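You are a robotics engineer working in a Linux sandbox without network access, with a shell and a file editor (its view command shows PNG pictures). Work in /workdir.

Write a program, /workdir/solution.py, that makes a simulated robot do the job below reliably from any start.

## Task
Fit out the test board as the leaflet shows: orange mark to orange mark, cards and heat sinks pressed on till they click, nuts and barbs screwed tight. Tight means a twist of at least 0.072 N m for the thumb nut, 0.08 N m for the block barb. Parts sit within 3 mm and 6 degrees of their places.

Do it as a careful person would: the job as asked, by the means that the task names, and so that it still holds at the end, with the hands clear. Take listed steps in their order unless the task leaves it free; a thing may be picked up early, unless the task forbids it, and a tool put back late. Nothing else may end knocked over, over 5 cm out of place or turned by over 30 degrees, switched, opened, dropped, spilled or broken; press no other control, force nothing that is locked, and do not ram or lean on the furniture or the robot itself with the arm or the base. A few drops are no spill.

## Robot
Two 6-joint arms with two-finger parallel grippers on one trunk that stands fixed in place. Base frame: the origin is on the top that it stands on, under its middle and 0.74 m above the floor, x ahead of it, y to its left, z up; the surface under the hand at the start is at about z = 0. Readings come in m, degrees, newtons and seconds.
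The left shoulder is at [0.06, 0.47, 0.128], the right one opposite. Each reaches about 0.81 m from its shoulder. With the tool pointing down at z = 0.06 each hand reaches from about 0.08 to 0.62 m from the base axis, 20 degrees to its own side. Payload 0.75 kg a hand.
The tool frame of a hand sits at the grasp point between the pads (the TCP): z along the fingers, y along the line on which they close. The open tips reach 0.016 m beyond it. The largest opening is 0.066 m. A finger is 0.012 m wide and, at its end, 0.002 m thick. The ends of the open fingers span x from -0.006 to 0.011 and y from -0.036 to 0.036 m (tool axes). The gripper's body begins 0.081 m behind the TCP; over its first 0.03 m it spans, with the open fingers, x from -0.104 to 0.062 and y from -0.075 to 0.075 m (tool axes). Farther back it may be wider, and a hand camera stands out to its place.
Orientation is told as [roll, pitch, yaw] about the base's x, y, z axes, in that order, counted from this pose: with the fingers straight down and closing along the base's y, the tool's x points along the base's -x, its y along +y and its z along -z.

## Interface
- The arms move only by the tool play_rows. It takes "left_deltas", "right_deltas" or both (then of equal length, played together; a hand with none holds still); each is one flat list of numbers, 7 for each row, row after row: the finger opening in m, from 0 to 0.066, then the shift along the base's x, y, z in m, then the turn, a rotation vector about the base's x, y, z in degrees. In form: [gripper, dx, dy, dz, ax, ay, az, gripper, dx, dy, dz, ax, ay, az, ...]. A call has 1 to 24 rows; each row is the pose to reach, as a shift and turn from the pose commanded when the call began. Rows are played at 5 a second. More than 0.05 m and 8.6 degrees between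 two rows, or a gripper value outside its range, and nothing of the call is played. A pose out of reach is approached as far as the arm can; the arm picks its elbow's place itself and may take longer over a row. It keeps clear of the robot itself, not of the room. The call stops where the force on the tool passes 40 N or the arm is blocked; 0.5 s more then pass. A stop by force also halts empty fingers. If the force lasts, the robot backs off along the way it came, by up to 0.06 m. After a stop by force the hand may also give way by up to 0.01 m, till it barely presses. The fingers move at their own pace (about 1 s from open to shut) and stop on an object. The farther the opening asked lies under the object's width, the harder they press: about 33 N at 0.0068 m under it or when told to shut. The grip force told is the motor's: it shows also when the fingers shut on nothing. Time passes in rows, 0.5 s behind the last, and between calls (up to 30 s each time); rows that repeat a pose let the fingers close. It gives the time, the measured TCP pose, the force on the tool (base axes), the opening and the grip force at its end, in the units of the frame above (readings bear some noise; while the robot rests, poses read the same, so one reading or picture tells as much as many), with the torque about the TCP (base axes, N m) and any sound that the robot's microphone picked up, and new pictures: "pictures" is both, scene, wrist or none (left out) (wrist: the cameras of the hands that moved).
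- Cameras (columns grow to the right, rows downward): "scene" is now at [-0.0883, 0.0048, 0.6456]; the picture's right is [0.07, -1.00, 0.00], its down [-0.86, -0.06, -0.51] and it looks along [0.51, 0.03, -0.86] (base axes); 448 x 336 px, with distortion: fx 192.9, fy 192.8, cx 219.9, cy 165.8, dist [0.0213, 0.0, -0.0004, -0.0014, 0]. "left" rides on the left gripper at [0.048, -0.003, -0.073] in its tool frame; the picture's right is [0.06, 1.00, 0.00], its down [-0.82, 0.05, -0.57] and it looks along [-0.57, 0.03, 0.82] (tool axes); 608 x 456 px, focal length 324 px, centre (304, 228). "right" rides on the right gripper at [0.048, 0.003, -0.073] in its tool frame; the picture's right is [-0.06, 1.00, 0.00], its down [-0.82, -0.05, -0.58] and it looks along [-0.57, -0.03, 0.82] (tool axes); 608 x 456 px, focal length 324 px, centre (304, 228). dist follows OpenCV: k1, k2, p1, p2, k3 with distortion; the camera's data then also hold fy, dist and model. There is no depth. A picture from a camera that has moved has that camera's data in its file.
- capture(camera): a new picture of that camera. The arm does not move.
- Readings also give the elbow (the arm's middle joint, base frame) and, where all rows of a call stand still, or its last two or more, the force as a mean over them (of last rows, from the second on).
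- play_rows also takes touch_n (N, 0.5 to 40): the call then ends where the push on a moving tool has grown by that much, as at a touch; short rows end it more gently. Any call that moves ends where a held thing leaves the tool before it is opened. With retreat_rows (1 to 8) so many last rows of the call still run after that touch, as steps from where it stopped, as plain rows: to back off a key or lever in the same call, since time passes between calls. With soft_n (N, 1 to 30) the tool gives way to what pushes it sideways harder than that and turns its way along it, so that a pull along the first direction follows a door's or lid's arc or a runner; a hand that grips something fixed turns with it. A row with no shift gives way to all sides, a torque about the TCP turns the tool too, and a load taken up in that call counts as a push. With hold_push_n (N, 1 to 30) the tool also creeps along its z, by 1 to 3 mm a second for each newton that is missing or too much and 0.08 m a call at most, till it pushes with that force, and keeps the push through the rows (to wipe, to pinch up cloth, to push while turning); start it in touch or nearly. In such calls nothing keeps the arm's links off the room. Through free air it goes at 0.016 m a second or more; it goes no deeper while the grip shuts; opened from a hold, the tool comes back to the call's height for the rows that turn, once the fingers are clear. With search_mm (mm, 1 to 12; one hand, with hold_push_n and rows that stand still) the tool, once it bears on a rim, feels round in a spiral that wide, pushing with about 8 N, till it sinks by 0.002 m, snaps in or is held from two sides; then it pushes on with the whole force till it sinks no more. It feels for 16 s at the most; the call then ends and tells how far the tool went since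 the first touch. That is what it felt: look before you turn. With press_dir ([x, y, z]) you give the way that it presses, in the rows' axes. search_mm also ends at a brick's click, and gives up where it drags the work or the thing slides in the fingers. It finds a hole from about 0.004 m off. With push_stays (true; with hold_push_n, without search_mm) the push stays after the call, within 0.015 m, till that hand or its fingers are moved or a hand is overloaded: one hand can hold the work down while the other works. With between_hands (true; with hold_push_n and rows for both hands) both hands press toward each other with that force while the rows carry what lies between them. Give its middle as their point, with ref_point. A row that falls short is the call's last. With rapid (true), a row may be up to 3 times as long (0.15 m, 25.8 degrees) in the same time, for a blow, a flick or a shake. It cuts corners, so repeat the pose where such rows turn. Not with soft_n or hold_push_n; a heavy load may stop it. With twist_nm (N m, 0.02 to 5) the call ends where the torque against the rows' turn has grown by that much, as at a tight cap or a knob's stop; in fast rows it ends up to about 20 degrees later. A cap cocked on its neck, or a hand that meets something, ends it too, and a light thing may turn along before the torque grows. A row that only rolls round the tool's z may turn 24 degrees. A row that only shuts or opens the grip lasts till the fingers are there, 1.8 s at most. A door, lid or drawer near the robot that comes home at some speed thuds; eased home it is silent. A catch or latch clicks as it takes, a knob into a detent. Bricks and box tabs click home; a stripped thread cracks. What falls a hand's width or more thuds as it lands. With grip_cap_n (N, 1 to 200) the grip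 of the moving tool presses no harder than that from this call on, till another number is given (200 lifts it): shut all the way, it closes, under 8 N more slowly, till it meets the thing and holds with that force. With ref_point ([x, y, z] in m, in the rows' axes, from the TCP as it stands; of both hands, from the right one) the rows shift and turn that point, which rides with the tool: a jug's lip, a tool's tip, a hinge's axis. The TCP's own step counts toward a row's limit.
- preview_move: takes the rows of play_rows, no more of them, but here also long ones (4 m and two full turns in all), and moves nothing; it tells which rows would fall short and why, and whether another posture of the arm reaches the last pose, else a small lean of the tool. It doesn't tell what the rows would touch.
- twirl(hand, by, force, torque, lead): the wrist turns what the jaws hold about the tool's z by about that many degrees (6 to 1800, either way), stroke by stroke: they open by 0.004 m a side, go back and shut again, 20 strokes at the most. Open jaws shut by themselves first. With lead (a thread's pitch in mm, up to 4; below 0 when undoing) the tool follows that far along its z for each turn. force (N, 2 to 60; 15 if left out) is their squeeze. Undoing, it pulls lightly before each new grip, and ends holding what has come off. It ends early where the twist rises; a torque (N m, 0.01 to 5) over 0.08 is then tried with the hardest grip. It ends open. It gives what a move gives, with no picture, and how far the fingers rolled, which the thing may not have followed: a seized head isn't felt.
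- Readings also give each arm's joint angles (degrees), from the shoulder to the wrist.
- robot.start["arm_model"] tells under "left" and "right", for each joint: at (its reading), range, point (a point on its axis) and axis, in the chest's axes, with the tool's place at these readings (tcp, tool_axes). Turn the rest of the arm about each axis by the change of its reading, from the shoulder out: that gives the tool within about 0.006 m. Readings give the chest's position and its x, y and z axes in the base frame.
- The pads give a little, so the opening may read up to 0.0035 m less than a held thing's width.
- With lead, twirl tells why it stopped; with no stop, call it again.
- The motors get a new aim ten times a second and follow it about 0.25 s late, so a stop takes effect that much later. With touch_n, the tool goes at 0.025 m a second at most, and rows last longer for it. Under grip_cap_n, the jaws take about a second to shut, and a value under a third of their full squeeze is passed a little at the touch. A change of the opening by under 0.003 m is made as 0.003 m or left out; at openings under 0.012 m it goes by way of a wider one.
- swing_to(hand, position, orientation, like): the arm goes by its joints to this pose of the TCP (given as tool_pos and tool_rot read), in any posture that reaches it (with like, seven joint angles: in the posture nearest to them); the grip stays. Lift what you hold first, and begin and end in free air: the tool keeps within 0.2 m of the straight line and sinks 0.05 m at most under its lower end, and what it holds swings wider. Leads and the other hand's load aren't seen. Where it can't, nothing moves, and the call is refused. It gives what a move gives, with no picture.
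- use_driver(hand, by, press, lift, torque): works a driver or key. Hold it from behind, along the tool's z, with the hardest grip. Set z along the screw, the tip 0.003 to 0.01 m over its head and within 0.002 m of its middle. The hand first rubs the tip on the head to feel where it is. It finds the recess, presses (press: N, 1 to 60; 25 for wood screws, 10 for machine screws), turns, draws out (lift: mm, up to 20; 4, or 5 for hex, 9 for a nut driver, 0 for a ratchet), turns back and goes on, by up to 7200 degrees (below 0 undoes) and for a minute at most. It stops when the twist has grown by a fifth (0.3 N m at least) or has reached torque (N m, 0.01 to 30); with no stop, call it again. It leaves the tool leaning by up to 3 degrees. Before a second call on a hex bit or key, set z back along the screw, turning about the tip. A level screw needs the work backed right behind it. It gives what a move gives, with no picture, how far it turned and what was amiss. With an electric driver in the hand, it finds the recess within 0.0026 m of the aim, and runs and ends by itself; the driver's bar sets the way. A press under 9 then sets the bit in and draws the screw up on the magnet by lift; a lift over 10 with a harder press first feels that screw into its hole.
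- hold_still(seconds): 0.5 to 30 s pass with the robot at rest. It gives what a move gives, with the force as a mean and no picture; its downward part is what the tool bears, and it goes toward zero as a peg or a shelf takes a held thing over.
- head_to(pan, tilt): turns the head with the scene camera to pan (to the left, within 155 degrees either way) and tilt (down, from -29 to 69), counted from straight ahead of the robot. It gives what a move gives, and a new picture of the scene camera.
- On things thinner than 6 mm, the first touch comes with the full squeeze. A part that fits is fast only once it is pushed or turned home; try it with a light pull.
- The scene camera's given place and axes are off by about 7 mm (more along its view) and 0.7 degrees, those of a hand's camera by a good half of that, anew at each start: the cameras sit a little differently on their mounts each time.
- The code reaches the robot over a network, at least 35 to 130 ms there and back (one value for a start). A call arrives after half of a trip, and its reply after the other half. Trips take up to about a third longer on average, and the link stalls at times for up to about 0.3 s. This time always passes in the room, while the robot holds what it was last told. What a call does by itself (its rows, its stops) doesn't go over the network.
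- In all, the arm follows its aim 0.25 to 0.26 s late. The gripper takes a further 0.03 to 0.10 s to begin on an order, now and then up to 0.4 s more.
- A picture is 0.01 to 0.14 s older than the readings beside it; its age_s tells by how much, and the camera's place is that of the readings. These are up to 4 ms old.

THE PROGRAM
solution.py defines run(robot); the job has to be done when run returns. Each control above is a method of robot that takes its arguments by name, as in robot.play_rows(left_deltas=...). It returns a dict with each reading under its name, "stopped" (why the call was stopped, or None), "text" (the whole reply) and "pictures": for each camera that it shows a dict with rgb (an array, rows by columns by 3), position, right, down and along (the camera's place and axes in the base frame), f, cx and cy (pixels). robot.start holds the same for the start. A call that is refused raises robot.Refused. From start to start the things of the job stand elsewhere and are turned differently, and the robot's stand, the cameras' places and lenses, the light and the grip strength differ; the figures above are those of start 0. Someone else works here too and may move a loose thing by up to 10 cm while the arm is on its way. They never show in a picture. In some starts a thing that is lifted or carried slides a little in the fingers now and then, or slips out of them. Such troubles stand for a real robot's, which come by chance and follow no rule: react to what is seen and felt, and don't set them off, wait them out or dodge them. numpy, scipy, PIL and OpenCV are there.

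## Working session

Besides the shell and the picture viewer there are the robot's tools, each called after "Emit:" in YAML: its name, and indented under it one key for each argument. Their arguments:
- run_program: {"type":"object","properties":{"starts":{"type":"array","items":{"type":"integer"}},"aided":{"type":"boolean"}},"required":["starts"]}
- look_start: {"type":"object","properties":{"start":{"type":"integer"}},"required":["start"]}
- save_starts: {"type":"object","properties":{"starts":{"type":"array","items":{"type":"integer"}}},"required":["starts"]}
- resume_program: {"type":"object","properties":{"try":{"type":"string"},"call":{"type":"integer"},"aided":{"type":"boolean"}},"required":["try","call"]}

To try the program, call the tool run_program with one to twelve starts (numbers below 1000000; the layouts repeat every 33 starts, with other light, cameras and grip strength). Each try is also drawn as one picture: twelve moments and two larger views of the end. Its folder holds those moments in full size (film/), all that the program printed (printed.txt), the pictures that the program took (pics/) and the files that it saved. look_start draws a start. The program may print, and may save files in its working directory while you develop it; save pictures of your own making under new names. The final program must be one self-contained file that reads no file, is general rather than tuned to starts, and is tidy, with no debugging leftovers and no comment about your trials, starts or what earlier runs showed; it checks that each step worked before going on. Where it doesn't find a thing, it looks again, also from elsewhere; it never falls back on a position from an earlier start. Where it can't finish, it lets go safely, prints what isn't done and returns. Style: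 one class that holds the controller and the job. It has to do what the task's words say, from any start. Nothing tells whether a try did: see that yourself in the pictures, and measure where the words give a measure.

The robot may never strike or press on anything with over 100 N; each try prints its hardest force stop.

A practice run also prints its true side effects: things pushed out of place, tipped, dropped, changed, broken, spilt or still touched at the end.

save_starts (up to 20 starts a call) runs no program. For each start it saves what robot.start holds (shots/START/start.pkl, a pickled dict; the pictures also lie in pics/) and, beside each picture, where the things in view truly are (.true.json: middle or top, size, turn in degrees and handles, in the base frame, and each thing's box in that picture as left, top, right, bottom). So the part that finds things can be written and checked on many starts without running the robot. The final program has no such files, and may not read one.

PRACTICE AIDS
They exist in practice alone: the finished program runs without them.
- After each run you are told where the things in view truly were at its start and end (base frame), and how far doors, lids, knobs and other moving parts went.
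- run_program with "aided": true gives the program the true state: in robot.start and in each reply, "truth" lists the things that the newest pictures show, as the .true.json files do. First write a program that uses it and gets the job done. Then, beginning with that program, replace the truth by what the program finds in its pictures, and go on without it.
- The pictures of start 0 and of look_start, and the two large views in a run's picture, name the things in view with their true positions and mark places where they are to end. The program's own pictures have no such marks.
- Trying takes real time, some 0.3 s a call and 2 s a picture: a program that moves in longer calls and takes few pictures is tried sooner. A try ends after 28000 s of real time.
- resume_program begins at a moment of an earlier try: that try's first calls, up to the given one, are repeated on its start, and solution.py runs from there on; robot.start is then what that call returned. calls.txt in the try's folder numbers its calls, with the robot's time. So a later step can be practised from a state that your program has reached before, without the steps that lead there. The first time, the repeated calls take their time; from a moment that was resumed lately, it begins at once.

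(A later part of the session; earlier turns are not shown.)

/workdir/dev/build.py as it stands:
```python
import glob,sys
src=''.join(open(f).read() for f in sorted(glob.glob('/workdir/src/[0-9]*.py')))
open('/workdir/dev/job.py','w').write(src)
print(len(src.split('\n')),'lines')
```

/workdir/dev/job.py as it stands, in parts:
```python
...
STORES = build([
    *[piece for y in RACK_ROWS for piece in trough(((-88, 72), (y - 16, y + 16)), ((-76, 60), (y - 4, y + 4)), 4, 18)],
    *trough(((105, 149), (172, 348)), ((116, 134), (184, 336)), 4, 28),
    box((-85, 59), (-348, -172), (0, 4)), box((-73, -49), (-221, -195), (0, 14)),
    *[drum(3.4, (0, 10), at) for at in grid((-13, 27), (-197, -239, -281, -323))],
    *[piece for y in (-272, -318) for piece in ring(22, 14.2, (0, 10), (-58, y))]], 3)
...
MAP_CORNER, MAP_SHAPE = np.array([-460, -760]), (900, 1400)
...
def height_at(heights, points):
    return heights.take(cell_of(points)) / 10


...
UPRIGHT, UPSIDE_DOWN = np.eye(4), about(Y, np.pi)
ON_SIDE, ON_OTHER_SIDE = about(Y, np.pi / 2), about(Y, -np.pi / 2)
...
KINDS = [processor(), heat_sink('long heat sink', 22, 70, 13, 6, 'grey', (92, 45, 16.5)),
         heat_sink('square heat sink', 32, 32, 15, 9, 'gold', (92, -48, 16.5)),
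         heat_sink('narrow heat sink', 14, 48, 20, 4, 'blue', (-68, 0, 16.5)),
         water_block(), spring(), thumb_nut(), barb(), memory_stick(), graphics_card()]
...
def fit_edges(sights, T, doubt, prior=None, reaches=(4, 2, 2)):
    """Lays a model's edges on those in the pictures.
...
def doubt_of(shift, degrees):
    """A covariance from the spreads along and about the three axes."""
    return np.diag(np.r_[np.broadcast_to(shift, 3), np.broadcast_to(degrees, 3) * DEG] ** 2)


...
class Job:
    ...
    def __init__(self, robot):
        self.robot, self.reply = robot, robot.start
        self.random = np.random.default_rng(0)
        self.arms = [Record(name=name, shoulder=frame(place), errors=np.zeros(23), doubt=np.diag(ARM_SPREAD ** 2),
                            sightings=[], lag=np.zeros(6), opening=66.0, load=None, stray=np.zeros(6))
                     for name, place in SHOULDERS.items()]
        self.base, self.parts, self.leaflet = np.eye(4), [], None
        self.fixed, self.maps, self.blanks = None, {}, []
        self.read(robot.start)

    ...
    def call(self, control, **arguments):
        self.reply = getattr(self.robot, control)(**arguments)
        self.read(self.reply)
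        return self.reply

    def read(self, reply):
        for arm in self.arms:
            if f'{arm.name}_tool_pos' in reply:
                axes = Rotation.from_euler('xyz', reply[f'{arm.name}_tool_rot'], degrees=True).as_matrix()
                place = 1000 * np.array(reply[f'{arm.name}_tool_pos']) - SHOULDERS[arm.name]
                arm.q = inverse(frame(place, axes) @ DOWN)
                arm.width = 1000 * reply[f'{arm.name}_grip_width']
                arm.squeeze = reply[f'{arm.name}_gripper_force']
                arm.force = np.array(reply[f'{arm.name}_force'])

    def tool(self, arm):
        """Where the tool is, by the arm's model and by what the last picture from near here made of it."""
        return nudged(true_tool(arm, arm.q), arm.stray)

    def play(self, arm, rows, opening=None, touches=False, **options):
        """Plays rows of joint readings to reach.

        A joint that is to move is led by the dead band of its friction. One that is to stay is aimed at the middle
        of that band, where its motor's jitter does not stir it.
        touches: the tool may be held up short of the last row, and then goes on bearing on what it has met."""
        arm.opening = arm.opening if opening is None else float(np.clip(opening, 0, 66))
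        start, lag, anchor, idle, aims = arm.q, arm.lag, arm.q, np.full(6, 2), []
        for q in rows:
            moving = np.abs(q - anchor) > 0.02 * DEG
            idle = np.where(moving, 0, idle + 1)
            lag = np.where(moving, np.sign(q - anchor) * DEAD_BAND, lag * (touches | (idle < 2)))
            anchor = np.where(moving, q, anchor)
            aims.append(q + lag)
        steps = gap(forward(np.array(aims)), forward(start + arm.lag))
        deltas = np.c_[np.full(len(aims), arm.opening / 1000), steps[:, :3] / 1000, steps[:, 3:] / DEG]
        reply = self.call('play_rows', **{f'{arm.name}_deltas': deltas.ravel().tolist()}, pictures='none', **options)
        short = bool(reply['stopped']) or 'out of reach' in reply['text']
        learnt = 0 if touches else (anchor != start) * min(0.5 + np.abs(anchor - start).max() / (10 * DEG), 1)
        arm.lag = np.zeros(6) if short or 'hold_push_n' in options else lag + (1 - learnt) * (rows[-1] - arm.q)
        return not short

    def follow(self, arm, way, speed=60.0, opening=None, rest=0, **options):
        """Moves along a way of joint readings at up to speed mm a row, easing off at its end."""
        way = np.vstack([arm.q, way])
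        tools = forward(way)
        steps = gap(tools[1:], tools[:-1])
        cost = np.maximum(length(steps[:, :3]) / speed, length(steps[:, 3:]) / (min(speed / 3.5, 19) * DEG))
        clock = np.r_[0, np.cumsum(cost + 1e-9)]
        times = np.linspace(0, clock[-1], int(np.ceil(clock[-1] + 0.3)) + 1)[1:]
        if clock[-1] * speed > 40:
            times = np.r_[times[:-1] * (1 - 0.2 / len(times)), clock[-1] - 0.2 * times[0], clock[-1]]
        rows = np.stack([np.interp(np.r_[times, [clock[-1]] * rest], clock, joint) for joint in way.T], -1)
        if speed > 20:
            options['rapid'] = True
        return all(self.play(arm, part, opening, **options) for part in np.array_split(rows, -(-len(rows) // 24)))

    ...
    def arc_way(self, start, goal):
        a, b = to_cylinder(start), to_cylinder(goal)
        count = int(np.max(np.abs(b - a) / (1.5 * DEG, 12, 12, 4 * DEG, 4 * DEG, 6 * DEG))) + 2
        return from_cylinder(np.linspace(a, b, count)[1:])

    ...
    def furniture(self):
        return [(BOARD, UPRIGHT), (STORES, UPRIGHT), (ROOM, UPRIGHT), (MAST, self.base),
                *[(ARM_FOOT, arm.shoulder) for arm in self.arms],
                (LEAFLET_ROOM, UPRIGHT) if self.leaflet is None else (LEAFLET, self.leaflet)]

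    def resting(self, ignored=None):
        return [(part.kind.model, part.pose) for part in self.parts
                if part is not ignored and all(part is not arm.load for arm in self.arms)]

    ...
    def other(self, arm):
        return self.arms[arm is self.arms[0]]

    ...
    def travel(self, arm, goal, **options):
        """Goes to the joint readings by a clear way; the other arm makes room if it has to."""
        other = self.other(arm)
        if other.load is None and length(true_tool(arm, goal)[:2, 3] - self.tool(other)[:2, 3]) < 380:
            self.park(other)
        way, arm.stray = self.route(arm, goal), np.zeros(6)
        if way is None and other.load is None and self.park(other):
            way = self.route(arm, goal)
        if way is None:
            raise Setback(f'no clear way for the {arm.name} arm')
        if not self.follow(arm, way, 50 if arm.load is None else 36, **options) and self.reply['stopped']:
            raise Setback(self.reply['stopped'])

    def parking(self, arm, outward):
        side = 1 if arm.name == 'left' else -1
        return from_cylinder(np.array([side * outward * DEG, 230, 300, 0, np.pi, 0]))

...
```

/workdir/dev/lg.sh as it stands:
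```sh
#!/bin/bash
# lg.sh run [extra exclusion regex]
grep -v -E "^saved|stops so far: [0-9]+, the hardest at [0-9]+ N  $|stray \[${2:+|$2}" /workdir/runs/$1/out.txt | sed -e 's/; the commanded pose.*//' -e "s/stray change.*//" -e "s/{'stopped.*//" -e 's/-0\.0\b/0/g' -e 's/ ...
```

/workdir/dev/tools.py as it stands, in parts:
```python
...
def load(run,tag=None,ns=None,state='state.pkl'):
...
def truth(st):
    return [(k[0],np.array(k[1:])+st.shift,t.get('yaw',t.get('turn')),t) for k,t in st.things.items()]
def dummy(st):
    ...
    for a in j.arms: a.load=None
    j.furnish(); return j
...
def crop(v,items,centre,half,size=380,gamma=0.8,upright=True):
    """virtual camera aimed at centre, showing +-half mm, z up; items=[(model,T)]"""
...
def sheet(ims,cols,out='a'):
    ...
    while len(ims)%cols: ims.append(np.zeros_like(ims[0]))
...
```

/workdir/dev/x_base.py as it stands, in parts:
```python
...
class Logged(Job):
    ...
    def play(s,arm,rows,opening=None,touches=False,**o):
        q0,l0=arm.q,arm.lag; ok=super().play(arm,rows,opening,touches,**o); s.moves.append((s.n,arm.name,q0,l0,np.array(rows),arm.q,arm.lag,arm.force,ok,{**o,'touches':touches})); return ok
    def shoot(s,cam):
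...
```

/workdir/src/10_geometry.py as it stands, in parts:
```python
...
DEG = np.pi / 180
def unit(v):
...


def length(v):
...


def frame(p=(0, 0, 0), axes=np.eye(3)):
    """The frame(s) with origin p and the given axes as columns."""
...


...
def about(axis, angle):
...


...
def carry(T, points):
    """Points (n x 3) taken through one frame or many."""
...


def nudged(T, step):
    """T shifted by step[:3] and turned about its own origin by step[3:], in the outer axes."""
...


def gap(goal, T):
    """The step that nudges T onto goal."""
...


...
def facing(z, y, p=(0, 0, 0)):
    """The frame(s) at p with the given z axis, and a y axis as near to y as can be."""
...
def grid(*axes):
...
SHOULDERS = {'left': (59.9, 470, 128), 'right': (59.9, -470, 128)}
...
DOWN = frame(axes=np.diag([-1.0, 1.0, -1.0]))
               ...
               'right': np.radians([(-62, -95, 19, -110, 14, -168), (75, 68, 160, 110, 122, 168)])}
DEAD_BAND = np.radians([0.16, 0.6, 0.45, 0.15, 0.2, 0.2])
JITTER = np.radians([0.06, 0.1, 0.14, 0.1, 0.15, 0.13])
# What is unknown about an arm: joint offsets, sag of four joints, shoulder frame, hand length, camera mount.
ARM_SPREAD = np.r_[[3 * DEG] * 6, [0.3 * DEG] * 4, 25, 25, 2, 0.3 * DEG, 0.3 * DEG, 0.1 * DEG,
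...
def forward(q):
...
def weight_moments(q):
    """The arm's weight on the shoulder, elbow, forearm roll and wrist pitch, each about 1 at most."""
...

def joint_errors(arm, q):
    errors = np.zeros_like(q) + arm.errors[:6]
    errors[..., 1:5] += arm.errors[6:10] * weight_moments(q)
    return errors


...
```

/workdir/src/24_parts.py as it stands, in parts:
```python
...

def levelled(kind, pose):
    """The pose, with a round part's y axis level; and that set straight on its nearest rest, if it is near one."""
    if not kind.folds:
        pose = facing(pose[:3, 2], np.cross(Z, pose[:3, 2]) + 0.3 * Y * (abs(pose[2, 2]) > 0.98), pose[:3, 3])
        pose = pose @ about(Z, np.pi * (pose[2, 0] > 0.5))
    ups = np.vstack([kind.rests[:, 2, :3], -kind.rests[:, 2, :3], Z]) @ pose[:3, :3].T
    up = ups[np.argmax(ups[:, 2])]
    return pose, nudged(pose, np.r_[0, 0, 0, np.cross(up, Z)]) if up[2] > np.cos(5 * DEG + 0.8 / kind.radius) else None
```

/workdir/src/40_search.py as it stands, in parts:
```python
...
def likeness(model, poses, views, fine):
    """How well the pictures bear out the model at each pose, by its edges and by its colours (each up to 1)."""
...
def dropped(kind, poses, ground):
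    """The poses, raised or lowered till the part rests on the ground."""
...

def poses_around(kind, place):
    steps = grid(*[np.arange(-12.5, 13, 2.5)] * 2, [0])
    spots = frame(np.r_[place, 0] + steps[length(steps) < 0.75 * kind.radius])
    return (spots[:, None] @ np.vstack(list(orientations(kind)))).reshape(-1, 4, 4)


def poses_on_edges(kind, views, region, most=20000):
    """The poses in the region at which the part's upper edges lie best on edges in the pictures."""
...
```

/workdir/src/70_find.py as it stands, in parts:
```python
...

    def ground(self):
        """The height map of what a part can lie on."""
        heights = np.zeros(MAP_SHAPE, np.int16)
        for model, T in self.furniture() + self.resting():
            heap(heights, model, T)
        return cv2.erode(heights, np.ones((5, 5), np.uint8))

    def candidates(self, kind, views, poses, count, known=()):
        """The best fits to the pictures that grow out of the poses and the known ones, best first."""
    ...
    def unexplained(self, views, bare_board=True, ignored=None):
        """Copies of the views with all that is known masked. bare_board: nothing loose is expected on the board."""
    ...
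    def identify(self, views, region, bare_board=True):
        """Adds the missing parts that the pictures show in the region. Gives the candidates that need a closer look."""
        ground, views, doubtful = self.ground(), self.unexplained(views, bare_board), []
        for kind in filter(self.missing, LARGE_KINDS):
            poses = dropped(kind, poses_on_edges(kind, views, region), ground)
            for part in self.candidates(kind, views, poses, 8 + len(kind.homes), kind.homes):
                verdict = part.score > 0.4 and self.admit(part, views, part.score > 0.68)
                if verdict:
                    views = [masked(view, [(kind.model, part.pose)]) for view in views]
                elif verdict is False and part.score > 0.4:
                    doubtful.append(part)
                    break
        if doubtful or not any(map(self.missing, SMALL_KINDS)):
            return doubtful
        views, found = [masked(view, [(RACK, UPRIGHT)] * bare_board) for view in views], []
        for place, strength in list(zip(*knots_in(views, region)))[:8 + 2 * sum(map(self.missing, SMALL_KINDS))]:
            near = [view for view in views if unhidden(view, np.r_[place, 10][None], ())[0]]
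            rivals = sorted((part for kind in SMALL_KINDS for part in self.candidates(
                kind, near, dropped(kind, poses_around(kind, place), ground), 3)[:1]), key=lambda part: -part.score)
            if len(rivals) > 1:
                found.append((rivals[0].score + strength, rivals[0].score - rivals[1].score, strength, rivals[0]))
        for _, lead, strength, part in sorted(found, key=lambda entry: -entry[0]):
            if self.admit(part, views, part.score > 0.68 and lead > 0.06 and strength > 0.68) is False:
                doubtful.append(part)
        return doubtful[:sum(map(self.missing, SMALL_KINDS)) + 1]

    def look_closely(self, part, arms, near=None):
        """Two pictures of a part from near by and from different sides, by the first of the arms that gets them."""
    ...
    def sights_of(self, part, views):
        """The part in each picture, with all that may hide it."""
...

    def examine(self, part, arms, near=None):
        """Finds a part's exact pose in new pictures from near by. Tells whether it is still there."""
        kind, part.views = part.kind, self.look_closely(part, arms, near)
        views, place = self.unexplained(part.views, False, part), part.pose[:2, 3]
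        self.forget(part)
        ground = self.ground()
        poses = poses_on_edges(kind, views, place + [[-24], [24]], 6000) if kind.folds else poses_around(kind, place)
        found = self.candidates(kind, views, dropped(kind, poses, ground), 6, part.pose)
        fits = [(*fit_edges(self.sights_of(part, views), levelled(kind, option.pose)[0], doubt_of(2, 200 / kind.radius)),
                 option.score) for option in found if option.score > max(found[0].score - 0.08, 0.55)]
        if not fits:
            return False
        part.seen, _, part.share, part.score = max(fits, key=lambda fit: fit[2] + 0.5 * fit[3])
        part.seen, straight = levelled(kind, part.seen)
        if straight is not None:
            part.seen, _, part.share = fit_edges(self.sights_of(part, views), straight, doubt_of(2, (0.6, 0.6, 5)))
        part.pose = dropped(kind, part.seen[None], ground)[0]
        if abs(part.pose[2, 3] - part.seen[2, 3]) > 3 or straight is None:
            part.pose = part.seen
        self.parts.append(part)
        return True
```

```bash
cd /workdir && python3 - <<'EOF'
p='src/60_robot.py'; s=open(p).read()
a=s.index('    def play(self, arm'); b=s.index('    def follow(self')
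s=s[:a]+'''    def play(self, arm, rows, opening=None, touches=False, **options):
        """Plays rows of joint readings to reach. Tells whether the call ran to its end.

        A joint that is to move is led by the dead band of its friction. One that is to stay is aimed at the middle
        of that band, where its motor's jitter does not stir it.
        touches: the tool may be held up short of the last row, and then goes on bearing on what it has met."""
        arm.opening = arm.opening if opening is None else float(np.clip(opening, 0, 66))
        start, anchor, idle, aims = arm.q, arm.q, np.full(6, 2), []
        lead = arm.aim - start - dead_band(start)[0] - arm.bias
        for q in rows:
            middle, half = dead_band(q)
            moving = np.abs(q - anchor) > 0.02 * DEG
            anchor, idle = np.where(moving, q, anchor), np.where(moving, 0, idle + 1)
            lead = np.where(moving, np.sign(q - (aims[-1][1] if aims else start)) * half, lead * (touches | (idle < 2)))
            aims.append((q + middle + arm.bias + lead, anchor))
        aims = np.array(aims)[:, 0]
        steps = gap(forward(aims), forward(arm.aim))
        deltas = np.c_[np.full(len(aims), arm.opening / 1000), steps[:, :3] / 1000, steps[:, 3:] / DEG]
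        reply = self.call('play_rows', **{f'{arm.name}_deltas': deltas.ravel().tolist()}, pictures='none', **options)
        short = bool(reply['stopped']) or 'out of reach' in reply['text']
        arm.aim, arm.adrift = arm.q if short else aims[-1], arm.adrift or short
        if not (short or touches):
            arm.bias += 0.2 * (anchor != start) * np.clip(rows[-1] - arm.q, -0.5 * DEG, 0.5 * DEG)
        return not short

    def anchor(self, arm):
        """Commands the arm's present pose outright, so that the rows' origin is known exactly."""
        arm.aim, arm.adrift = arm.q + dead_band(arm.q)[0], False
        tool = frame(SHOULDERS[arm.name]) @ forward(arm.aim) @ DOWN
        self.call('swing_to', hand=arm.name, position=(tool[:3, 3] / 1000).tolist(), like=arm.angles,
                  orientation=Rotation.from_matrix(tool[:3, :3]).as_euler('xyz', degrees=True).tolist())

'''+s[b:]
s=s.replace('''            moving = np.abs(q - anchor) > 0.02 * DEG
            anchor, idle = np.where(moving, q, anchor), np.where(moving, 0, idle + 1)
            lead = np.where(moving, np.sign(q - (aims[-1][1] if aims else start)) * half, lead * (touches | (idle < 2)))
            aims.append((q + middle + arm.bias + lead, anchor))
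        aims = np.array(aims)[:, 0]
        steps = gap(forward(aims), forward(arm.aim))
''','''            moving = np.abs(q - anchor) > 0.02 * DEG
            idle = np.where(moving, 0, idle + 1)
            lead = np.where(moving, np.sign(q - anchor) * half, lead * (touches | (idle < 2)))
            anchor = np.where(moving, q, anchor)
            aims.append(q + middle + arm.bias + lead)
        steps = gap(forward(np.array(aims)), forward(arm.aim))
''')
s=s.replace("sightings=[], lag=np.zeros(6), opening=66.0, load=None, stray=np.zeros(6))","sightings=[], bias=np.zeros(6), opening=66.0, load=None, stray=np.zeros(6))")
s=s.replace("                arm.force = np.array(reply[f'{arm.name}_force'])\n","                arm.force = np.array(reply[f'{arm.name}_force'])\n                arm.torque = np.array(reply[f'{arm.name}_ft_torque'])\n                arm.angles = list(reply[f'{arm.name}_joint angles'])\n")
s=s.replace("""        for arm in self.arms:
            self.follow(arm, self.arc_way(arm.q, self.parking(arm, 0)), 50)
""","""        for arm in self.arms:
            self.anchor(arm)
            self.follow(arm, self.arc_way(arm.q, self.parking(arm, 0)), 50)
""")
s=s.replace("""        other = self.other(arm)
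        if other.load is None and length(""","""        other = self.other(arm)
        if arm.adrift:
            self.anchor(arm)
        if other.load is None and length(""")
open(p,'w').write(s)
p='src/10_geometry.py'; s=open(p).read()
s=s.replace("DEAD_BAND = np.radians([0.16, 0.6, 0.45, 0.15, 0.2, 0.2])\nJITTER = np.radians([0.06, 0.1, 0.14, 0.1, 0.15, 0.13])\n",
"""SAG, FRICTION = np.radians([0, 1.43, 0.55, 0.45, 0.2, 0]), np.radians([0.15, 0.22, 0.17, 0.1, 0.14, 0.12])
JITTER = np.radians([0.1, 0.14, 0.2, 0.14, 0.18, 0.19])
STIFFNESS = np.array([200, 550, 550, 110, 250, 50]) * 1000.0  # N mm for a radian
""")
s=s.replace('''def joint_errors(arm, q):''','''def dead_band(q):
    """How far the joints' aims may lie from their readings without moving them: the middle and half the width."""
    sag = SAG * np.r_[0, weight_moments(q), 0]
    return -sag, FRICTION + 0.53 * np.abs(sag)


def joint_errors(arm, q):''')
open(p,'w').write(s)
p='dev/x_base.py'; s=open(p).read()
s=s.replace("q0,l0=arm.q,arm.lag; ok","q0,l0=arm.q,arm.aim; ok").replace("arm.q,arm.lag,arm.force,ok","arm.q,arm.aim,np.r_[arm.force,arm.torque],ok")
open(p,'w').write(s)
EOF
python3 dev/build.py; grep -n "lag\b" dev/job.py; dev/lg.sh 014_start0 | sed -n '/===== processor/,/===== water/p'; dev/lg.sh 014_start1 | sed -n '/===== processor/,/===== water/p';  dev/lg.sh 014_start7 | sed -n '/===== processor/,/===== water/p'
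```

```text
1911 lines
===== processor
 94 examined 0.74 0.99 [0 0 0 | 0 0 0] 0.02 right 0 processor at [ -60.1 -208.1 15.8] up [-0. 0.01 1. ] true [ -60. -208. 16.] yaw 0 tilt 0
 97 stand-off [0 -0.1 0.7 | 0.1 -0.3 0] 0.76 
 99 arrived [1.0 0.8 0.2 | 0 0 0.2] 
 101 settled [1.9 0 1.1 | 0 0.4 0] 
 103 closed -0.60 9.00 
 104 play_rows stopped in row 3 (right hand): the held thing left the tool
SETBACK stopped in row 3 (right hand): the held thing left the tool
===== water block
===== processor
 104 examined 0.79 1.11 [0 0 0 | 0 0 0] 0.05 right 0 processor at [ -61.7 -234. 12.3] up [0.27 0. 0.96] true [ -61. -234. 12.] yaw 0 tilt 16
 107 stand-off [-0.1 -0.3 0.4 | -0.6 -0.1 -0.1] 0.77 
 109 arrived [-1.6 -0.4 0 | -0.2 0 0] 
 111 settled [-0.6 0 -2.2 | 0 -0.3 0] 
 113 closed -0.50 8.70 
 115 grip [0.3 0.1 0.3 | 1.0 0.5 0] 0.63 [-0.3 0.1 -1.9 | 1.0 0.2 0] 
SETBACK no place for the processor
===== water block
===== processor
 96 examined 0.68 0.96 [0 0 0 | 0 0 0] 0.14 right 0 processor at [ -19.9 -230.1 11. ] up [-0.22 -0.01 0.97] true [ -20. -230. 11.] yaw 3.0 tilt 13
 99 stand-off [0 0 0.3 | -0.4 0.3 0.1] 0.79 
 101 arrived [0.9 0 0 | -0.1 0.1 -0.1] 
 103 settled [-0.2 0 -0.4 | 0 0.4 0] 
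 105 closed -0.60 9.30 
 107 grip [-1.1 0.2 0.2 | 0.5 -0.7 -0.3] 0.64 [-1.2 0.2 -0.2 | 0.5 -0.3 -0.3] 
 110 grip [0.4 -0.1 -0.7 | -1.9 1.4 -0.2] 0.51 [-0.9 0.1 -0.9 | -1.4 1.1 -0.5] 
 110 hover [2.0 -3.6 6.4 | 1.4 1.7 -0.1] F [ 3.7 9.1 -1.7] w 36.9 
 111 lower [-2.1 2.0 10.3 | 0.3 -0.3 -0.1] F [-2.8 -7.9 -0.6] w 36.9 
 115 settled [2.7 0 6.4 | 0.1 0.1 -0.5] F [ 0.2 -1.4 -1.9] w 36.9 
 116 probe [2.9 -0.5 1.9 | 0.5 -0.4 0.3] F [ 1.5 2.4 10.3] w 36.8 
 117 grip [-0.2 -0.1 -0.2 | 0.1 -3.0 0.2] 0.58 [-1.0 0 -1.0 | -1.3 -1.9 -0.3] 
 117 peek seen [2.9 -0.7 1.9 | 0.4 -3.3 0.1] F [ 1.5 2.4 10.3] w 36.8 
 true [ 3. 0. 21.] yaw -90.0 tilt 3 
 126 verified [3.1 -0.3 1.7 | 0.6 -1.0 0.1] 0.58 processor at [ 0. 0. 19.8] up [0. 0. 1.] true [ 3. 0. 21.] yaw -90.0 tilt 3
===== water block
```

```bash
cd /workdir && grep -h -E "examined.*(long|narrow|barb|card|memory)|SETBACK" runs/014_*/out.txt | sed -e 's/-0\.0\b/0/g' -e 's/\b0\.0\b/0/g' -e 's/  */ /g' | cut -c1-200; cat dev/d4.py | head -30; cat dev/p1.py | head -30
```

```text
SETBACK stopped in row 3 (right hand): the held thing left the tool; the commanded pose is now the measured one
 367 examined 0.19 0.68 [0 0 0 | 0 0 0] inf left 0 block barb at [ 13.4 -287.9 12.3] up [-0.37 0. 0.93] true [ 14. -299. 14.] yaw -47.0 tilt 90
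SETBACK no grasp gets the block barb fitted
SETBACK no place for the processor
 164 examined 0.43 0.80 [0 0 0.1 | 0 0 0] 11.29 right 83 block barb at [-158.3 -78.8 9.8] up [-1. 0. -0.] true [-158. -79. 10.] yaw -110.0 tilt 90
 186 examined 0.50 0.88 [0 0 -0.3 | 0 0 0] 5.04 right 276 block barb at [ 110.8 -189.2 10.1] up [-1. -0. 0.02] true [ 111. -189. 10.] yaw 70.0 tilt 90
 208 examined 0.58 0.83 [0 0 -0.6 | 0 0 0] 4.88 right 396 block barb at [ 310.5 -253.9 9.8] up [-1. 0. -0.01] true [ 310. -254. 10.] yaw 151.0 tilt 90
 231 examined 0.41 1.02 [0 0 0.1 | 0 0 0] 0.03 right 10 block barb at [ 138.8 -218.8 14.5] up [ 0. -0.01 1. ] true [ 139. -218. 14.] yaw 23.0 tilt 0
 94 examined 0.54 0.94 [0 0 0.4 | 0 0 0] 0.02 left 0 memory stick at [ -7.5 187. 21.9] up [-0. 0. 1.] true [ -8. 187. 22.] yaw -90.0 tilt 0
 135 examined 0.43 0.98 [0 0 0 | 0 0 0] inf left 0 long heat sink at [ -5.4 471.1 6.7] up [0.29 0.02 0.96] true [ -7. 478. 7.] yaw 40.0 tilt 0
SETBACK no grasp gets the long heat sink fitted
SETBACK the square heat sink is not where it was
 156 examined 0.54 0.99 [0 0 -0.4 | 0 0 0] inf left 0 narrow heat sink at [-212.3 8.8 7. ] up [-1. -0. 0.] true [-212. 9. 7.] yaw -89.0 tilt 90
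SETBACK no grasp gets the narrow heat sink fitted
 164 examined 0.73 0.88 [0 0 0 | 0 0 0] 6.26 left 60 graphics card at [-254.3 218.8 8.4] up [ 1. 0. -0.] 
 98 examined 0.79 0.96 [0 0 -0.2 | 0 0 0] 6.13 left 64 graphics card at [240.7 321.3 8.4] up [ 1. 0. -0.] 
 150 examined 0.55 0.85 [0 0 0 | 0 0 0] 0.02 left 1 memory stick at [ -7.3 255. 22.9] up [0.02 0.22 0.97] true [ -8. 251. 22.] yaw -90.0 tilt 0
 191 examined 0.58 1.00 [0 0 -0.8 | 0 0 0] 17.78 left 55 narrow heat sink at [-88.2 498.3 7.2] up [-1. 0. 0.01] true [-88. 499. 7.] yaw -95.0 tilt 90
 212 examined 0.58 1.07 [0 0 -0.6 | 0 0 0] 10.62 left 26 narrow heat sink at [-85.9 398.3 6.9] up [-1. 0.01 -0.03] true [-86. 399. 7.] yaw 60.0 tilt 90
 235 examined 0.52 0.99 [0 0 -0.3 | 0 0 0] 6.56 left 34 narrow heat sink at [235. 304.2 7.1] up [-1. 0. 0.] true [235. 304. 7.] yaw -134.0 tilt 90
 258 examined 0.49 0.95 [0 0 0 | 0 0 0] inf left 0 narrow heat sink at [-85.3 399.2 5.5] up [-0.97 0.03 -0.23] true [-84. 401. 7.] yaw 154.0 tilt 90
SETBACK no grasp gets the narrow heat sink fitted
SETBACK the square heat sink is not where it was
 274 examined 0.46 1.00 [0 0 -0.4 | 0 0 0] inf left 0 long heat sink at [ 99.3 403.2 7.3] up [-0.06 0. 1. ] true [100. 403. 7.] yaw 29.0 tilt 0
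SETBACK no grasp gets the long heat sink fitted
 107 examined 0.40 0.93 [0 0 0 | 0 0 0] inf left 0 long heat sink at [ 46. 444.3 6.2] up [0.2 0.1 0.97] true [ 45. 444. 7.] yaw 133.0 tilt 0
SETBACK no grasp gets the long heat sink fitted
 180 examined 0.57 0.94 [0 0 -0.4 | 0 0 0] 5.19 left 38 narrow heat sink at [-58. 483. 7.1] up [-1. -0. 0.01] true [-58. 483. 7.] yaw 52.0 tilt 90
 203 examined 0.78 1.05 [0 0 0.6 | 0 0 0] 0.14 left 0 narrow heat sink at [ 10.6 352.1 10. ] up [0.01 0. 1. ] true [ 10. 352. 10.] yaw -25.0 tilt 0
 253 examined 0.58 0.91 [0 0 -0.2 | 0 0 0] 0.00 left 0 memory stick at [ -7.7 251.5 22.2] up [-0. 0.04 1. ] true [ -8. 251. 22.] yaw -90.0 tilt 0
 294 examined 0.57 0.95 [0 0 -0.2 | 0 0 0] 0.01 left 1 memory stick at [ -8.6 219.1 22.6] up [ 0.01 -0.01 1. ] true [ -8. 219. 22.] yaw 90.0 tilt 0
 335 examined 0.63 0.94 [0 0 -0.6 | 0 0 0] 0.04 left 0 graphics card at [122.8 260.2 35.8] up [0.02 0. 1. ] true [124. 260. 36.] yaw -90.0 tilt 4
SETBACK stopped in row 5 (left hand): the held thing left the tool; the commanded pose is now the measured one
 245 examined 0.47 0.86 [0 0 -0.6 | 0 0 0] 10.36 right 60 block barb at [ 129.5 -154.2 9.9] up [-1. -0. 0.] true [ 130. -154. 10.] yaw -111.0 tilt 90
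 267 examined 0.51 0.84 [0 0 -0.5 | 0 0 0] 5.01 right 396 block barb at [ 118.4 -184.9 9.9] up [-1. 0. 0.01] true [ 118. -185. 10.] yaw 167.0 tilt 90
 290 examined 0.44 0.99 [0 0 -0.7 | 0 0 0] 0.11 right 3 block barb at [ 122.3 -396.7 14.6] up [-0.01 -0.01 1. ] true [ 123. -397. 14.] yaw -123.0 tilt 0
import sys; sys.path.insert(0,'/workdir/dev')
from tools import *
ims=[];ims2=[]
for r in sys.argv[1:]:
    V,st=load(r); V0=V; j=dummy(st); T=truth(st); j.find_leaflet(V); g=j.ground(); t0=time.process_time()
    F=j.furniture(); V=[masked(masked(v,F[2:],(),8),[(PCB,UPRIGHT)],F[:2]) for v in V]
    shape=tuple((np.ptp(TABLE,axis=0)//CELL).astype(int)); got=[]; line=''
    for grp in ([9],[4],[8],[3],[2],[1],[0],[7,6,5]):
        C=[]
        if len(grp)==1: k=KINDS[grp[0]]; C=j.candidates(k,V,dropped(k,poses_on_edges(k,V,TABLE),g),8+len(k.homes),k.homes)
        else:
            t=time.process_time(); kn,kv=knots_in(V,TABLE)
            for p,x in list(zip(kn,kv))[:20]:
                W=[v for v in V if unhidden(v,np.r_[p,10][None],[])[0]]
                cs=[(j.candidates(KINDS[i],W,dropped(KINDS[i],poses_around(KINDS[i],p),g),3) or [Record(score=0)])[0] for i in grp]
                cs.sort(key=lambda c:-c.score); cs[0].next=cs[1].score; cs[0].knot=x; C+=cs[:1]*bool(cs[0].score)
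            line+='%.0fs'%(time.process_time()-t)
        out=''; cnt={}; new=[]
        for c in sorted(C,key=lambda c:-c.score):
            k=c.kind; p=c.pose
            if any(touching(carry(p,k.outline),-1.5,[(o.kind.model,o.pose)]).any() or length(p[:3,3]-o.pose[:3,3])<12 for o in got+new): continue
            cnt[k.name]=cnt.get(k.name,0)+1; new.append(c); c.ok=cnt[k.name]<=len(k.seats) and c.score>0.5+0.12*(len(grp)>1 or grp==[8])
            if cnt[k.name]>len(k.seats)+1 and not (len(grp)>1 and c.score>0.52): continue
            n,cc,y,_=min(T,key=lambda t:length(t[1]-p[:3,3])); d=length(cc-p[:3,3])
            out+=' %s%s%.2f%s'%('' if c.ok else '~',k.name[0],c.score,(':%.0f'%d if d>4 else '') +'!'*(not c.ok) if n==k.name and d<15 else '' if not c.ok else ('('+n[:6]+')' if d<30 else '(%.0f,%.0f,%.0f)'%tuple(p[:3,3])))
            if len(grp)>1: out+='/%.0f/%.0f'%(100*(c.score-c.next),100*c.knot)
            if grp==[9] and c.ok: ims+=[crop(v,[(k.model,p)],p[:3,3],90,300) for v in sorted([v for v in V0 if unhidden(v,p[None,:3,3],v.blockers)[0]],key=lambda v:length(v.pose[:3,3]-p[:3,3]))[:2]]
        got+=[c for c in new if c.ok]
        V=[masked(v,[(c.kind.model,c.pose) for c in new if c.ok]+[(RACK,UPRIGHT)]*(grp==[8])) for v in V]
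        line+=out+' |'
import sys; sys.path.insert(0,'/workdir/dev')
t0=__import__('time').process_time()
from tools import *
print('import',time.process_time()-t0,[(k.name[:6],len(k.grasps),k.fits.sum()) for k in KINDS]) if len(sys.argv)>2 else 0
for r in sys.argv[1:]:
    V,st=load(r); j=dummy(st); j.blanks=[]; j.find_leaflet(V); j.furnish(); D=j.identify(V,TABLE)
    for p in D:
        if p.kind.radius>50 or 1: j.admit(p,V,True)
    j.identify(V,TABLE)
    print(r,st.shift,len(j.parts),'doubtful',len(D))
    for k in KINDS:
        for p in [p for p in j.parts if p.kind is k]:
            a,b=levelled(k,p.pose); p.pose=a if b is None else dropped(k,b[None],dummy(st).ground())[0] if k.name!='memory stick' else b; p.failures=0
            t=time.process_time(); pl=j.plan(p,False); c,arm,g=j.choose_grasp(p,pl); th=c>STOP_COST
            if th: pl=j.plan(p,True); c,arm,g=j.choose_grasp(p,pl)
            if c>1.2: print('  %-16s %s %.1f %s lean %.0f w %.0f %s %.1fs'%(k.name,p.pose[:3,3].round(),c,arm.name,np.degrees(np.arccos(-(p.pose@k.grasps[g])[2,2])),k.width[g],'thorough' if th else '',time.process_time()-t), 'final',pl.final.min(1))
            p.seat=j.free_seats(k)[0]; p.pose=k.seats[p.seat]
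```

```bash
cd /workdir && cat > dev/e1.py <<'EOF'
import sys; sys.path.insert(0,'/workdir/dev')
from tools import *
ims=[]
for run,n,p,yaw in(('014_start10',135,(-7,478,6.5),40),('014_start12',274,(100,403,6.5),29),('014_start4',107,(45,444,6.5),133)):
    V,st=load(run,ns=range(n-5,n+1)); k=KINDS[1]; T=frame(p)@about(Z,(yaw+90)*DEG)
    for a in (0,np.pi/2):
        S=[(k.model,v,v.blockers) for v in V]; F,_,sh=fit_edges(S,T@about(Z,a),doubt_of((2,2,0.3),(0.3,0.3,3)),reaches=(6,4,2,2)); print(run,F[:3,3],sh)
        if sh>0.33: G=F
    for v in V[-2:]: ims+=[crop(v,[],p,52,400),crop(v,[(k.model,G)],p,52,400)]
sheet(ims,4)
EOF
python3 dev/e1.py
```

```text
014_start10 [ -6.93 478.34   6.3 ] 0.5342611895307068
014_start10 [ -6.33 476.95   6.52] 0.012549808045428247
014_start12 [ 99.65 402.75   6.34] 0.5249232103502753
014_start12 [100.22 403.23   6.5 ] 0.011440639984031518
014_start4 [ 45.37 443.94   6.11] 0.5072422154531693
014_start4 [ 44.21 444.06   6.51] 0.013846875634728825
```

View /workdir/v/a.png

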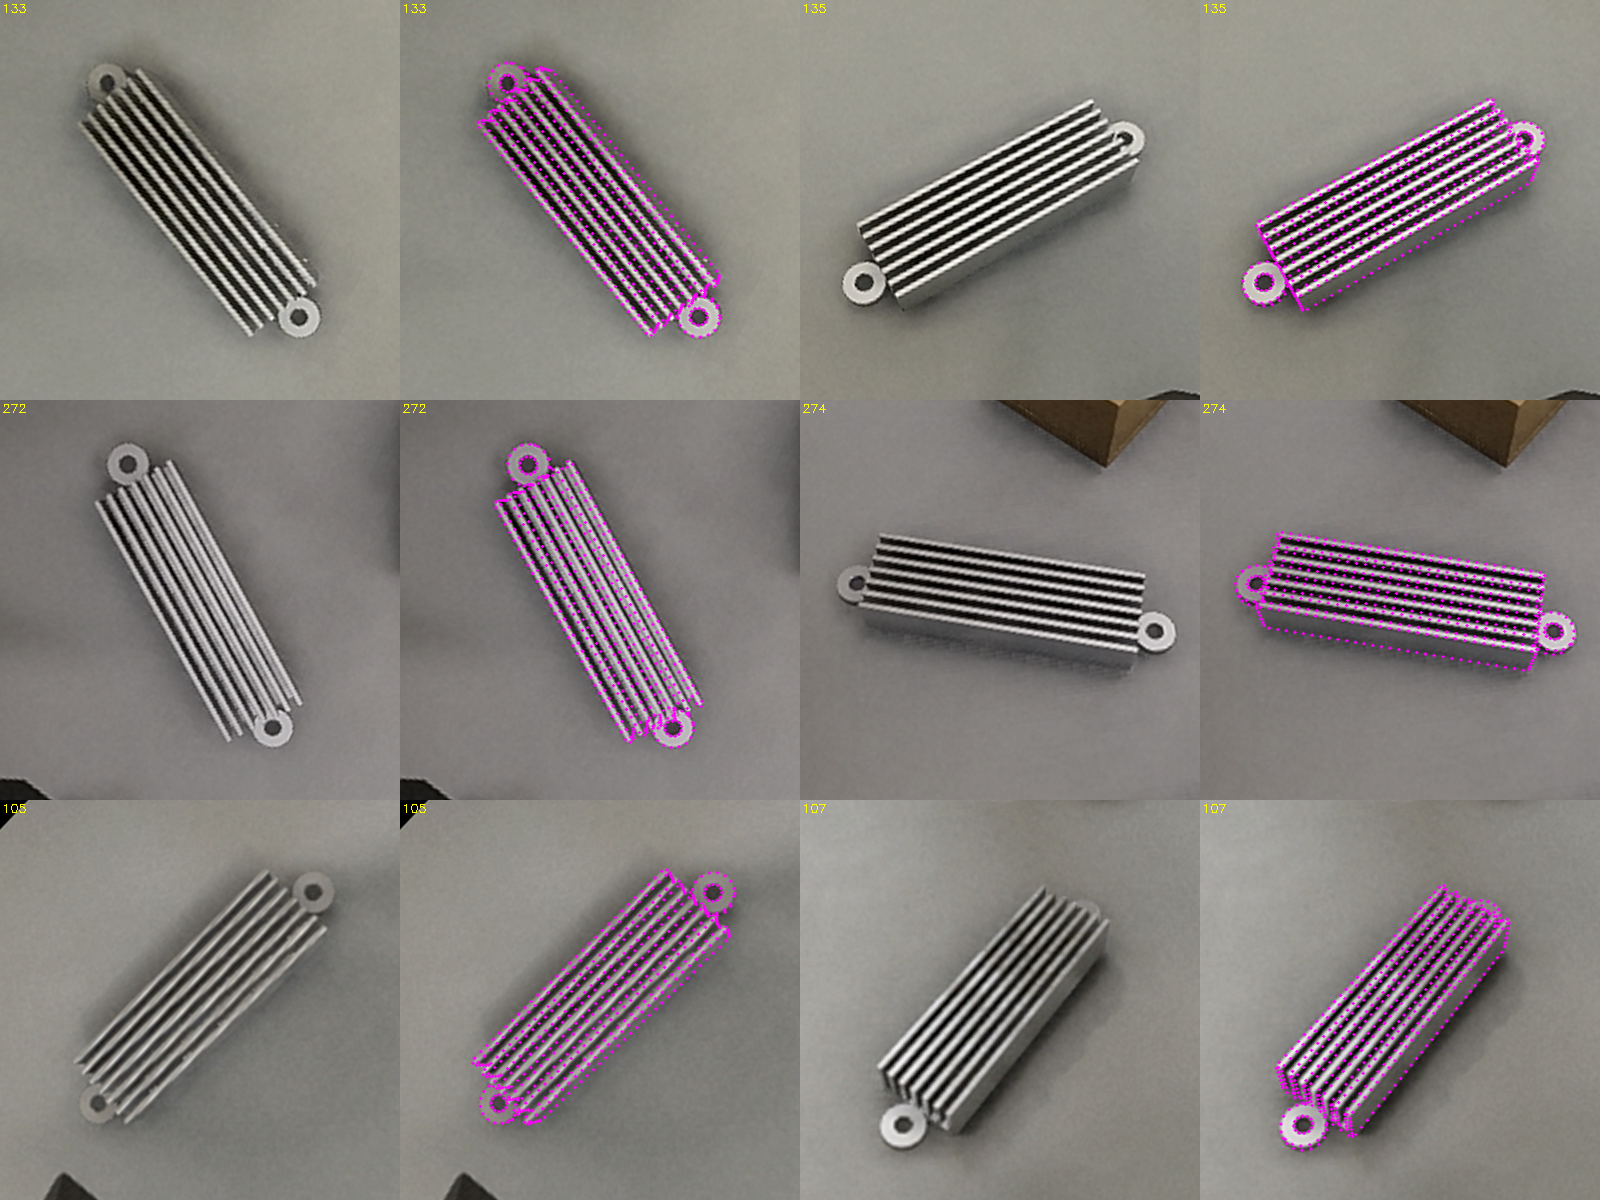

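```bash
cd /workdir && for r in runs/014_*; do echo $r $(grep -m1 -E "^\[" $r/out.txt); done; ls runs | tr '\n' ' ' | cut -c1-1500; python3 - <<'EOF'
import sys; sys.path.insert(0,'/workdir/dev')
from tools import *
V,st=load('014_start0',ns=range(362,368)); k=KINDS[7]
print(V[-1].truth[0]); 
ims=[]
for v in V[-2:]:
    T=[p for n,p,s in v.parts if n=='block barb' and length(p[:3,3]-(14,-299,14))<30][0]; print(T)
    ims+=[crop(v,[],(14,-299,14),45,400),crop(v,[(k.model,T),(STORES,UPRIGHT,(0,255,0))],(14,-299,14),45,400)]
sheet(ims,4)
EOF
```

```text
runs/014_start0 [('mounting spring', 1), ('thumb nut', 1)]
runs/014_start1 [('thumb nut', 1)]
runs/014_start10 [('mounting spring', 2)]
runs/014_start12 [('mounting spring', 3), ('block barb', 1)]
runs/014_start4 [('mounting spring', 1)]
runs/014_start7 [('block barb', 1)]
002_start1 004_start0 005_start0 006_start0 006_start7 007_start0 008_start0 009_start0 009_start13 009_start20 010_start0 010_start13 011_start0 011_start33 011_start4 012_start0 012_start23 012_start9 013_start13 013_start16 013_start20 013_start26 013_start3 013_start30 013_start4 013_start5 014_start0 014_start1 014_start10 014_start12 014_start4 014_start7 015_start0 015_start1 015_start7 016_start1 016_start7 017_start0 018_start0 018_start1 019_start0 019_start1 019_start3 020_start0 020_start1 020_start4 020_start5 
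{'name': 'processor', 'centre': [0.24, -0.183, 0.016], 'size': [0.038, 0.045, 0.004], 'yaw': 0.0, 'tilt': 0, 'foot_top_z': [0.014, 0.018]}
[[   0.98    0.06    0.21   13.01]
 [  -0.02    0.98   -0.19 -288.09]
 [  -0.22    0.18    0.96   15.65]
 [   0.      0.      0.      1.  ]]
[[   0.98    0.06    0.21   13.01]
 [  -0.02    0.98   -0.19 -288.09]
 [  -0.22    0.18    0.96   15.65]
 [   0.      0.      0.      1.  ]]
```

View /workdir/v/a.png

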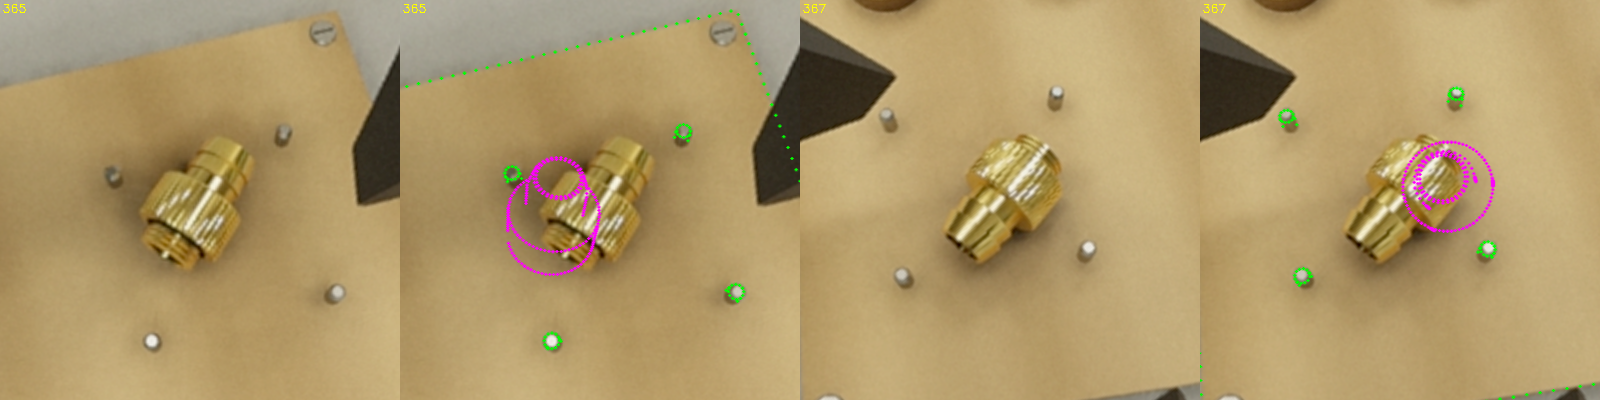

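```bash
cd /workdir && python3 - <<'EOF'
p='src/70_find.py'; s=open(p).read()
a=s.index('    def examine(self')
s=s[:a]+'''    def locate(self, part, views):
        """Finds a part's exact pose near its noted one, in pictures from near by. Tells whether it is there."""
        kind, place, rest = part.kind, part.pose[:2, 3], self.unexplained(views, False, part)
        sights, ground, fits = self.sights_of(part, views), self.ground(part), []
        poses = poses_on_edges(kind, rest, place + [[-24], [24]], 6000) if kind.folds else poses_around(kind, place, 18)
        homes = kind.homes[length(kind.homes[:, :2, 3] - place) < 15]
        found = self.candidates(kind, rest, dropped(kind, poses, ground), 8, [part.pose, *homes])
        for option in found:
            if option.score > max(found[0].score - 0.15, 0.5):
                free, straight = levelled(kind, option.pose)
                starts = [(dropped(kind, straight[None], ground)[0], doubt_of((2, 2, 0.5), (0.5, 0.5, 5)), 0.04)]
                if np.ptp(height_at(ground, carry(free, 1.15 * kind.outline))) > 2:
                    starts.append((free, doubt_of(2, 200 / kind.radius), 0))
                for start, doubt, bonus in starts:
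                    pose, _, share = fit_edges(sights, start, doubt, reaches=(6, 3, 2, 2))
                    edges, tints = likeness(kind.model, pose[None], rest, 1)
                    fits.append((share + 0.5 * edges[0] + 0.25 * tints[0] + bonus, share, pose, bonus > 0))
        if not fits:
            return False
        _, part.share, part.seen, straight = max(fits, key=lambda fit: fit[0])
        part.pose = dropped(kind, part.seen[None], ground)[0]
        if abs(part.pose[2, 3] - part.seen[2, 3]) > 2 or not straight:
            part.pose = part.seen
        return part.share > 0.25

    def examine(self, part, arms, near=None):
        """Takes new pictures of a part and locates it in them. Tells whether it is still there."""
        return self.locate(part, self.look_closely(part, arms, near))
'''
s=s.replace('''    def ground(self):
        """The height map of what a part can lie on."""
        heights = np.zeros(MAP_SHAPE, np.int16)
        for model, T in self.furniture() + self.resting():''','''    def ground(self, ignored=None):
        """The height map of what a part can lie on."""
        heights = np.zeros(MAP_SHAPE, np.int16)
        for model, T in self.furniture() + self.resting(ignored):''')
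s=s.replace("poses_around(kind, place), ground), 3)","poses_around(kind, place, 0.75 * kind.radius), ground), 3)")
open(p,'w').write(s)
p='src/40_search.py'; s=open(p).read()
s=s.replace('''def poses_around(kind, place):
    steps = grid(*[np.arange(-12.5, 13, 2.5)] * 2, [0])
    spots = frame(np.r_[place, 0] + steps[length(steps) < 0.75 * kind.radius])''','''def poses_around(kind, place, reach):
    steps = grid(*[np.arange(-20, 21, 2.5)] * 2, [0])
    spots = frame(np.r_[place, 0] + steps[length(steps) < reach])''')
open(p,'w').write(s)
p='src/24_parts.py'; s=open(p).read()
a=s.index('def levelled(')
s=s[:a]+'''def levelled(kind, pose):
    """The pose, with a round part's y axis level; and that set straight on its nearest rest."""
    if not kind.folds:
        pose = facing(pose[:3, 2], np.cross(Z, pose[:3, 2]) + 0.3 * Y * (abs(pose[2, 2]) > 0.98), pose[:3, 3])
        pose = pose @ about(Z, np.pi * (pose[2, 0] > 0.5))
    ups = np.vstack([kind.rests[:, 2, :3], -kind.rests[:, 2, :3], Z]) @ pose[:3, :3].T
    up = ups[np.argmax(ups[:, 2])]
    return pose, nudged(pose, np.r_[0, 0, 0, unit(np.cross(up, Z)) * np.arccos(min(up[2], 1))])
'''
open(p,'w').write(s)
EOF
python3 dev/build.py
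cat > dev/e2.py <<'EOF'
"""benchmark of locate on logged examine events"""
import sys,re; sys.path.insert(0,'/workdir/dev')
from tools import *
only=os.environ.get('K',''); ims=[]; nbad=0; N=0
for run in sys.argv[1:]:
    for line in open(f'/workdir/runs/{run}/out.txt'):
        m=re.match(r'\s*(\d+) (examined|not found).*?(processor|long heat sink|square heat sink|narrow heat sink|water block|mounting spring|thumb nut|block barb|memory stick|graphics card) at \[(.*?)\]',line)
        if not m or only not in m.group(3): continue
        n=int(m.group(1)); p=np.array(m.group(4).split(),float); V,st=load(run,ns=range(n-4,n+1)); V=V[-2:]; j=dummy(st)
        j.parts=[Record(kind=KIND[k],pose=T,seat=s) for k,T,s in V[-1].parts]; part=min([q for q in j.parts if q.kind.name==m.group(3)],key=lambda q:length(q.pose[:3,3]-p))
        t=time.process_time(); ok=j.locate(part,V); t=time.process_time()-t
        c=[(np.array(x['centre'])*1000+st.shift,x) for v in V for x in v.truth if x['name']==m.group(3)]; N+=1
        c,x=min(c,key=lambda c:length(c[0]-p)) if c else (p*np.nan,{})
        tilt=np.degrees(np.arccos(part.pose[2,2])); bad=not ok or length(c-part.pose[:3,3])>1.6 or abs(tilt-x.get('tilt',tilt))>3.5 and part.kind.name!='graphics card'
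        nbad+=bad
        if bad or only: print(run,n,m.group(3),ok,'share %.2f'%getattr(part,'share',0),'err',part.pose[:3,3]-c,'tilt %.0f'%tilt,x.get('tilt'),'%.1fs'%t); ims+=[crop(v,[(part.kind.model,part.pose)],p,part.kind.radius+15,260) for v in V]
print(nbad,'bad of',N)
if ims: sheet(ims[:24],6)
EOF
python3 dev/e2.py 014_start0 014_start1 014_start4 014_start7 014_start10 014_start12
```

```text
1918 lines
014_start0 367 block barb False share 0.21 err [ 6.49 -1.33 -0.3 ] tilt 90 90 0.5s
014_start4 107 long heat sink True share 0.37 err [-1.31 -1.35 -0.33] tilt 0 0 1.3s
014_start4 115 square heat sink True share 0.43 err [ 1.34  0.84 -0.44] tilt 0 0 0.8s
014_start4 294 memory stick True share 0.59 err [-0.68  1.65  0.29] tilt 5 0 0.7s
014_start7 96 processor True share 0.33 err [ 0.13  0.19 -4.8 ] tilt 1 13 0.6s
014_start10 135 long heat sink True share 0.46 err [-2.5  -1.86 -0.32] tilt 1 0 1.0s
6 bad of 44
```

```bash
cd /workdir && cat > dev/e3.py <<'EOF'
import sys,re; sys.path.insert(0,'/workdir/dev')
from tools import *
V,st=load('014_start0',ns=range(362,368)); V=V[-2:]; j=dummy(st); k=KINDS[7]
j.parts=[Record(kind=KIND[kk],pose=T,seat=s) for kk,T,s in V[-1].parts]; part=min([q for q in j.parts if q.kind is k],key=lambda q:length(q.pose[:3,3]-(14,-299,14)))
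rest=j.unexplained(V,False,part); S=j.sights_of(part,V); ims=[]
P=frame((14,-299,14))@about(Z,np.arange(36)*10*DEG)@ON_SIDE
for fine in(0,1): e,t=likeness(k.model,P,rest,fine); print(fine,e.argmax(),e.max(),t[e.argmax()])
T,_,sh=fit_edges(S,P[e.argmax()],doubt_of((2,2,0.5),(0.5,0.5,5))); print(T[:3,3],sh,[likeness(k.model,T[None],rest,f) for f in(0,1)])
for c in j.candidates(k,rest,dropped(k,poses_around(k,part.pose[:2,3],18),j.ground(part)),8): print(c.pose[:3,3],c.pose[:3,2],c.score,likeness(k.model,c.pose[None],rest,1))
for v,r in zip(V,rest):
    ims.append(crop(v,[(k.model,T)],T[:3,3],30,400)); w=Record(**vars(v)); w.rgb=np.uint8(np.clip(np.dstack([length(r.fields[1].astype(float)).reshape(456,608)*2]*2+[(r.colours>=254)*255]),0,255)); ims.append(crop(w,[],T[:3,3],30,400))
print([(q.kind.name,q.pose[:3,3].round()) for q in j.parts if length(q.pose[:3,3]-T[:3,3])<70])
sheet(ims,4)
EOF
python3 dev/e3.py
```

```text
0 32 0.10636274352983076 0.841938398438068
1 31 0.24724850897562428 0.8610733620389331
[  13.58 -298.72   14.1 ] 0.4434376987456408 [(array([0.12]), array([0.86])), (array([0.31]), array([0.86]))]
[  19.77 -295.86   14.09] [ 0.29 -0.96  0.  ] 0.678789410937154 (array([0.26]), array([0.84]))
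[  20.31 -297.78   14.24] [-0.09  0.97  0.23] 0.6498373484251831 (array([0.19]), array([0.92]))
[  19.47 -300.18   15.73] [-0.66  0.75  0.06] 0.6101750437036243 (array([0.16]), array([0.9]))
[  26.33 -275.59    9.97] [ 0.58  0.81 -0.01] 0.574620537669113 (array([0.12]), array([0.91]))
[   5.32 -301.21   13.17] [-0.55 -0.84  0.02] 0.5627347001729334 (array([0.1]), array([0.92]))
[  19.63 -272.62   13.46] [0.4  0.91 0.08] 0.5553098627380066 (array([0.1]), array([0.91]))
[   5.96 -299.27   13.99] [-0.06  1.   -0.08] 0.5552644244801118 (array([0.1]), array([0.92]))
[   5.74 -291.57   11.99] [-0.04 -0.99 -0.1 ] 0.5323834221421151 (array([0.07]), array([0.92]))
[('block barb', array([  13., -288.,   16.]))]
```

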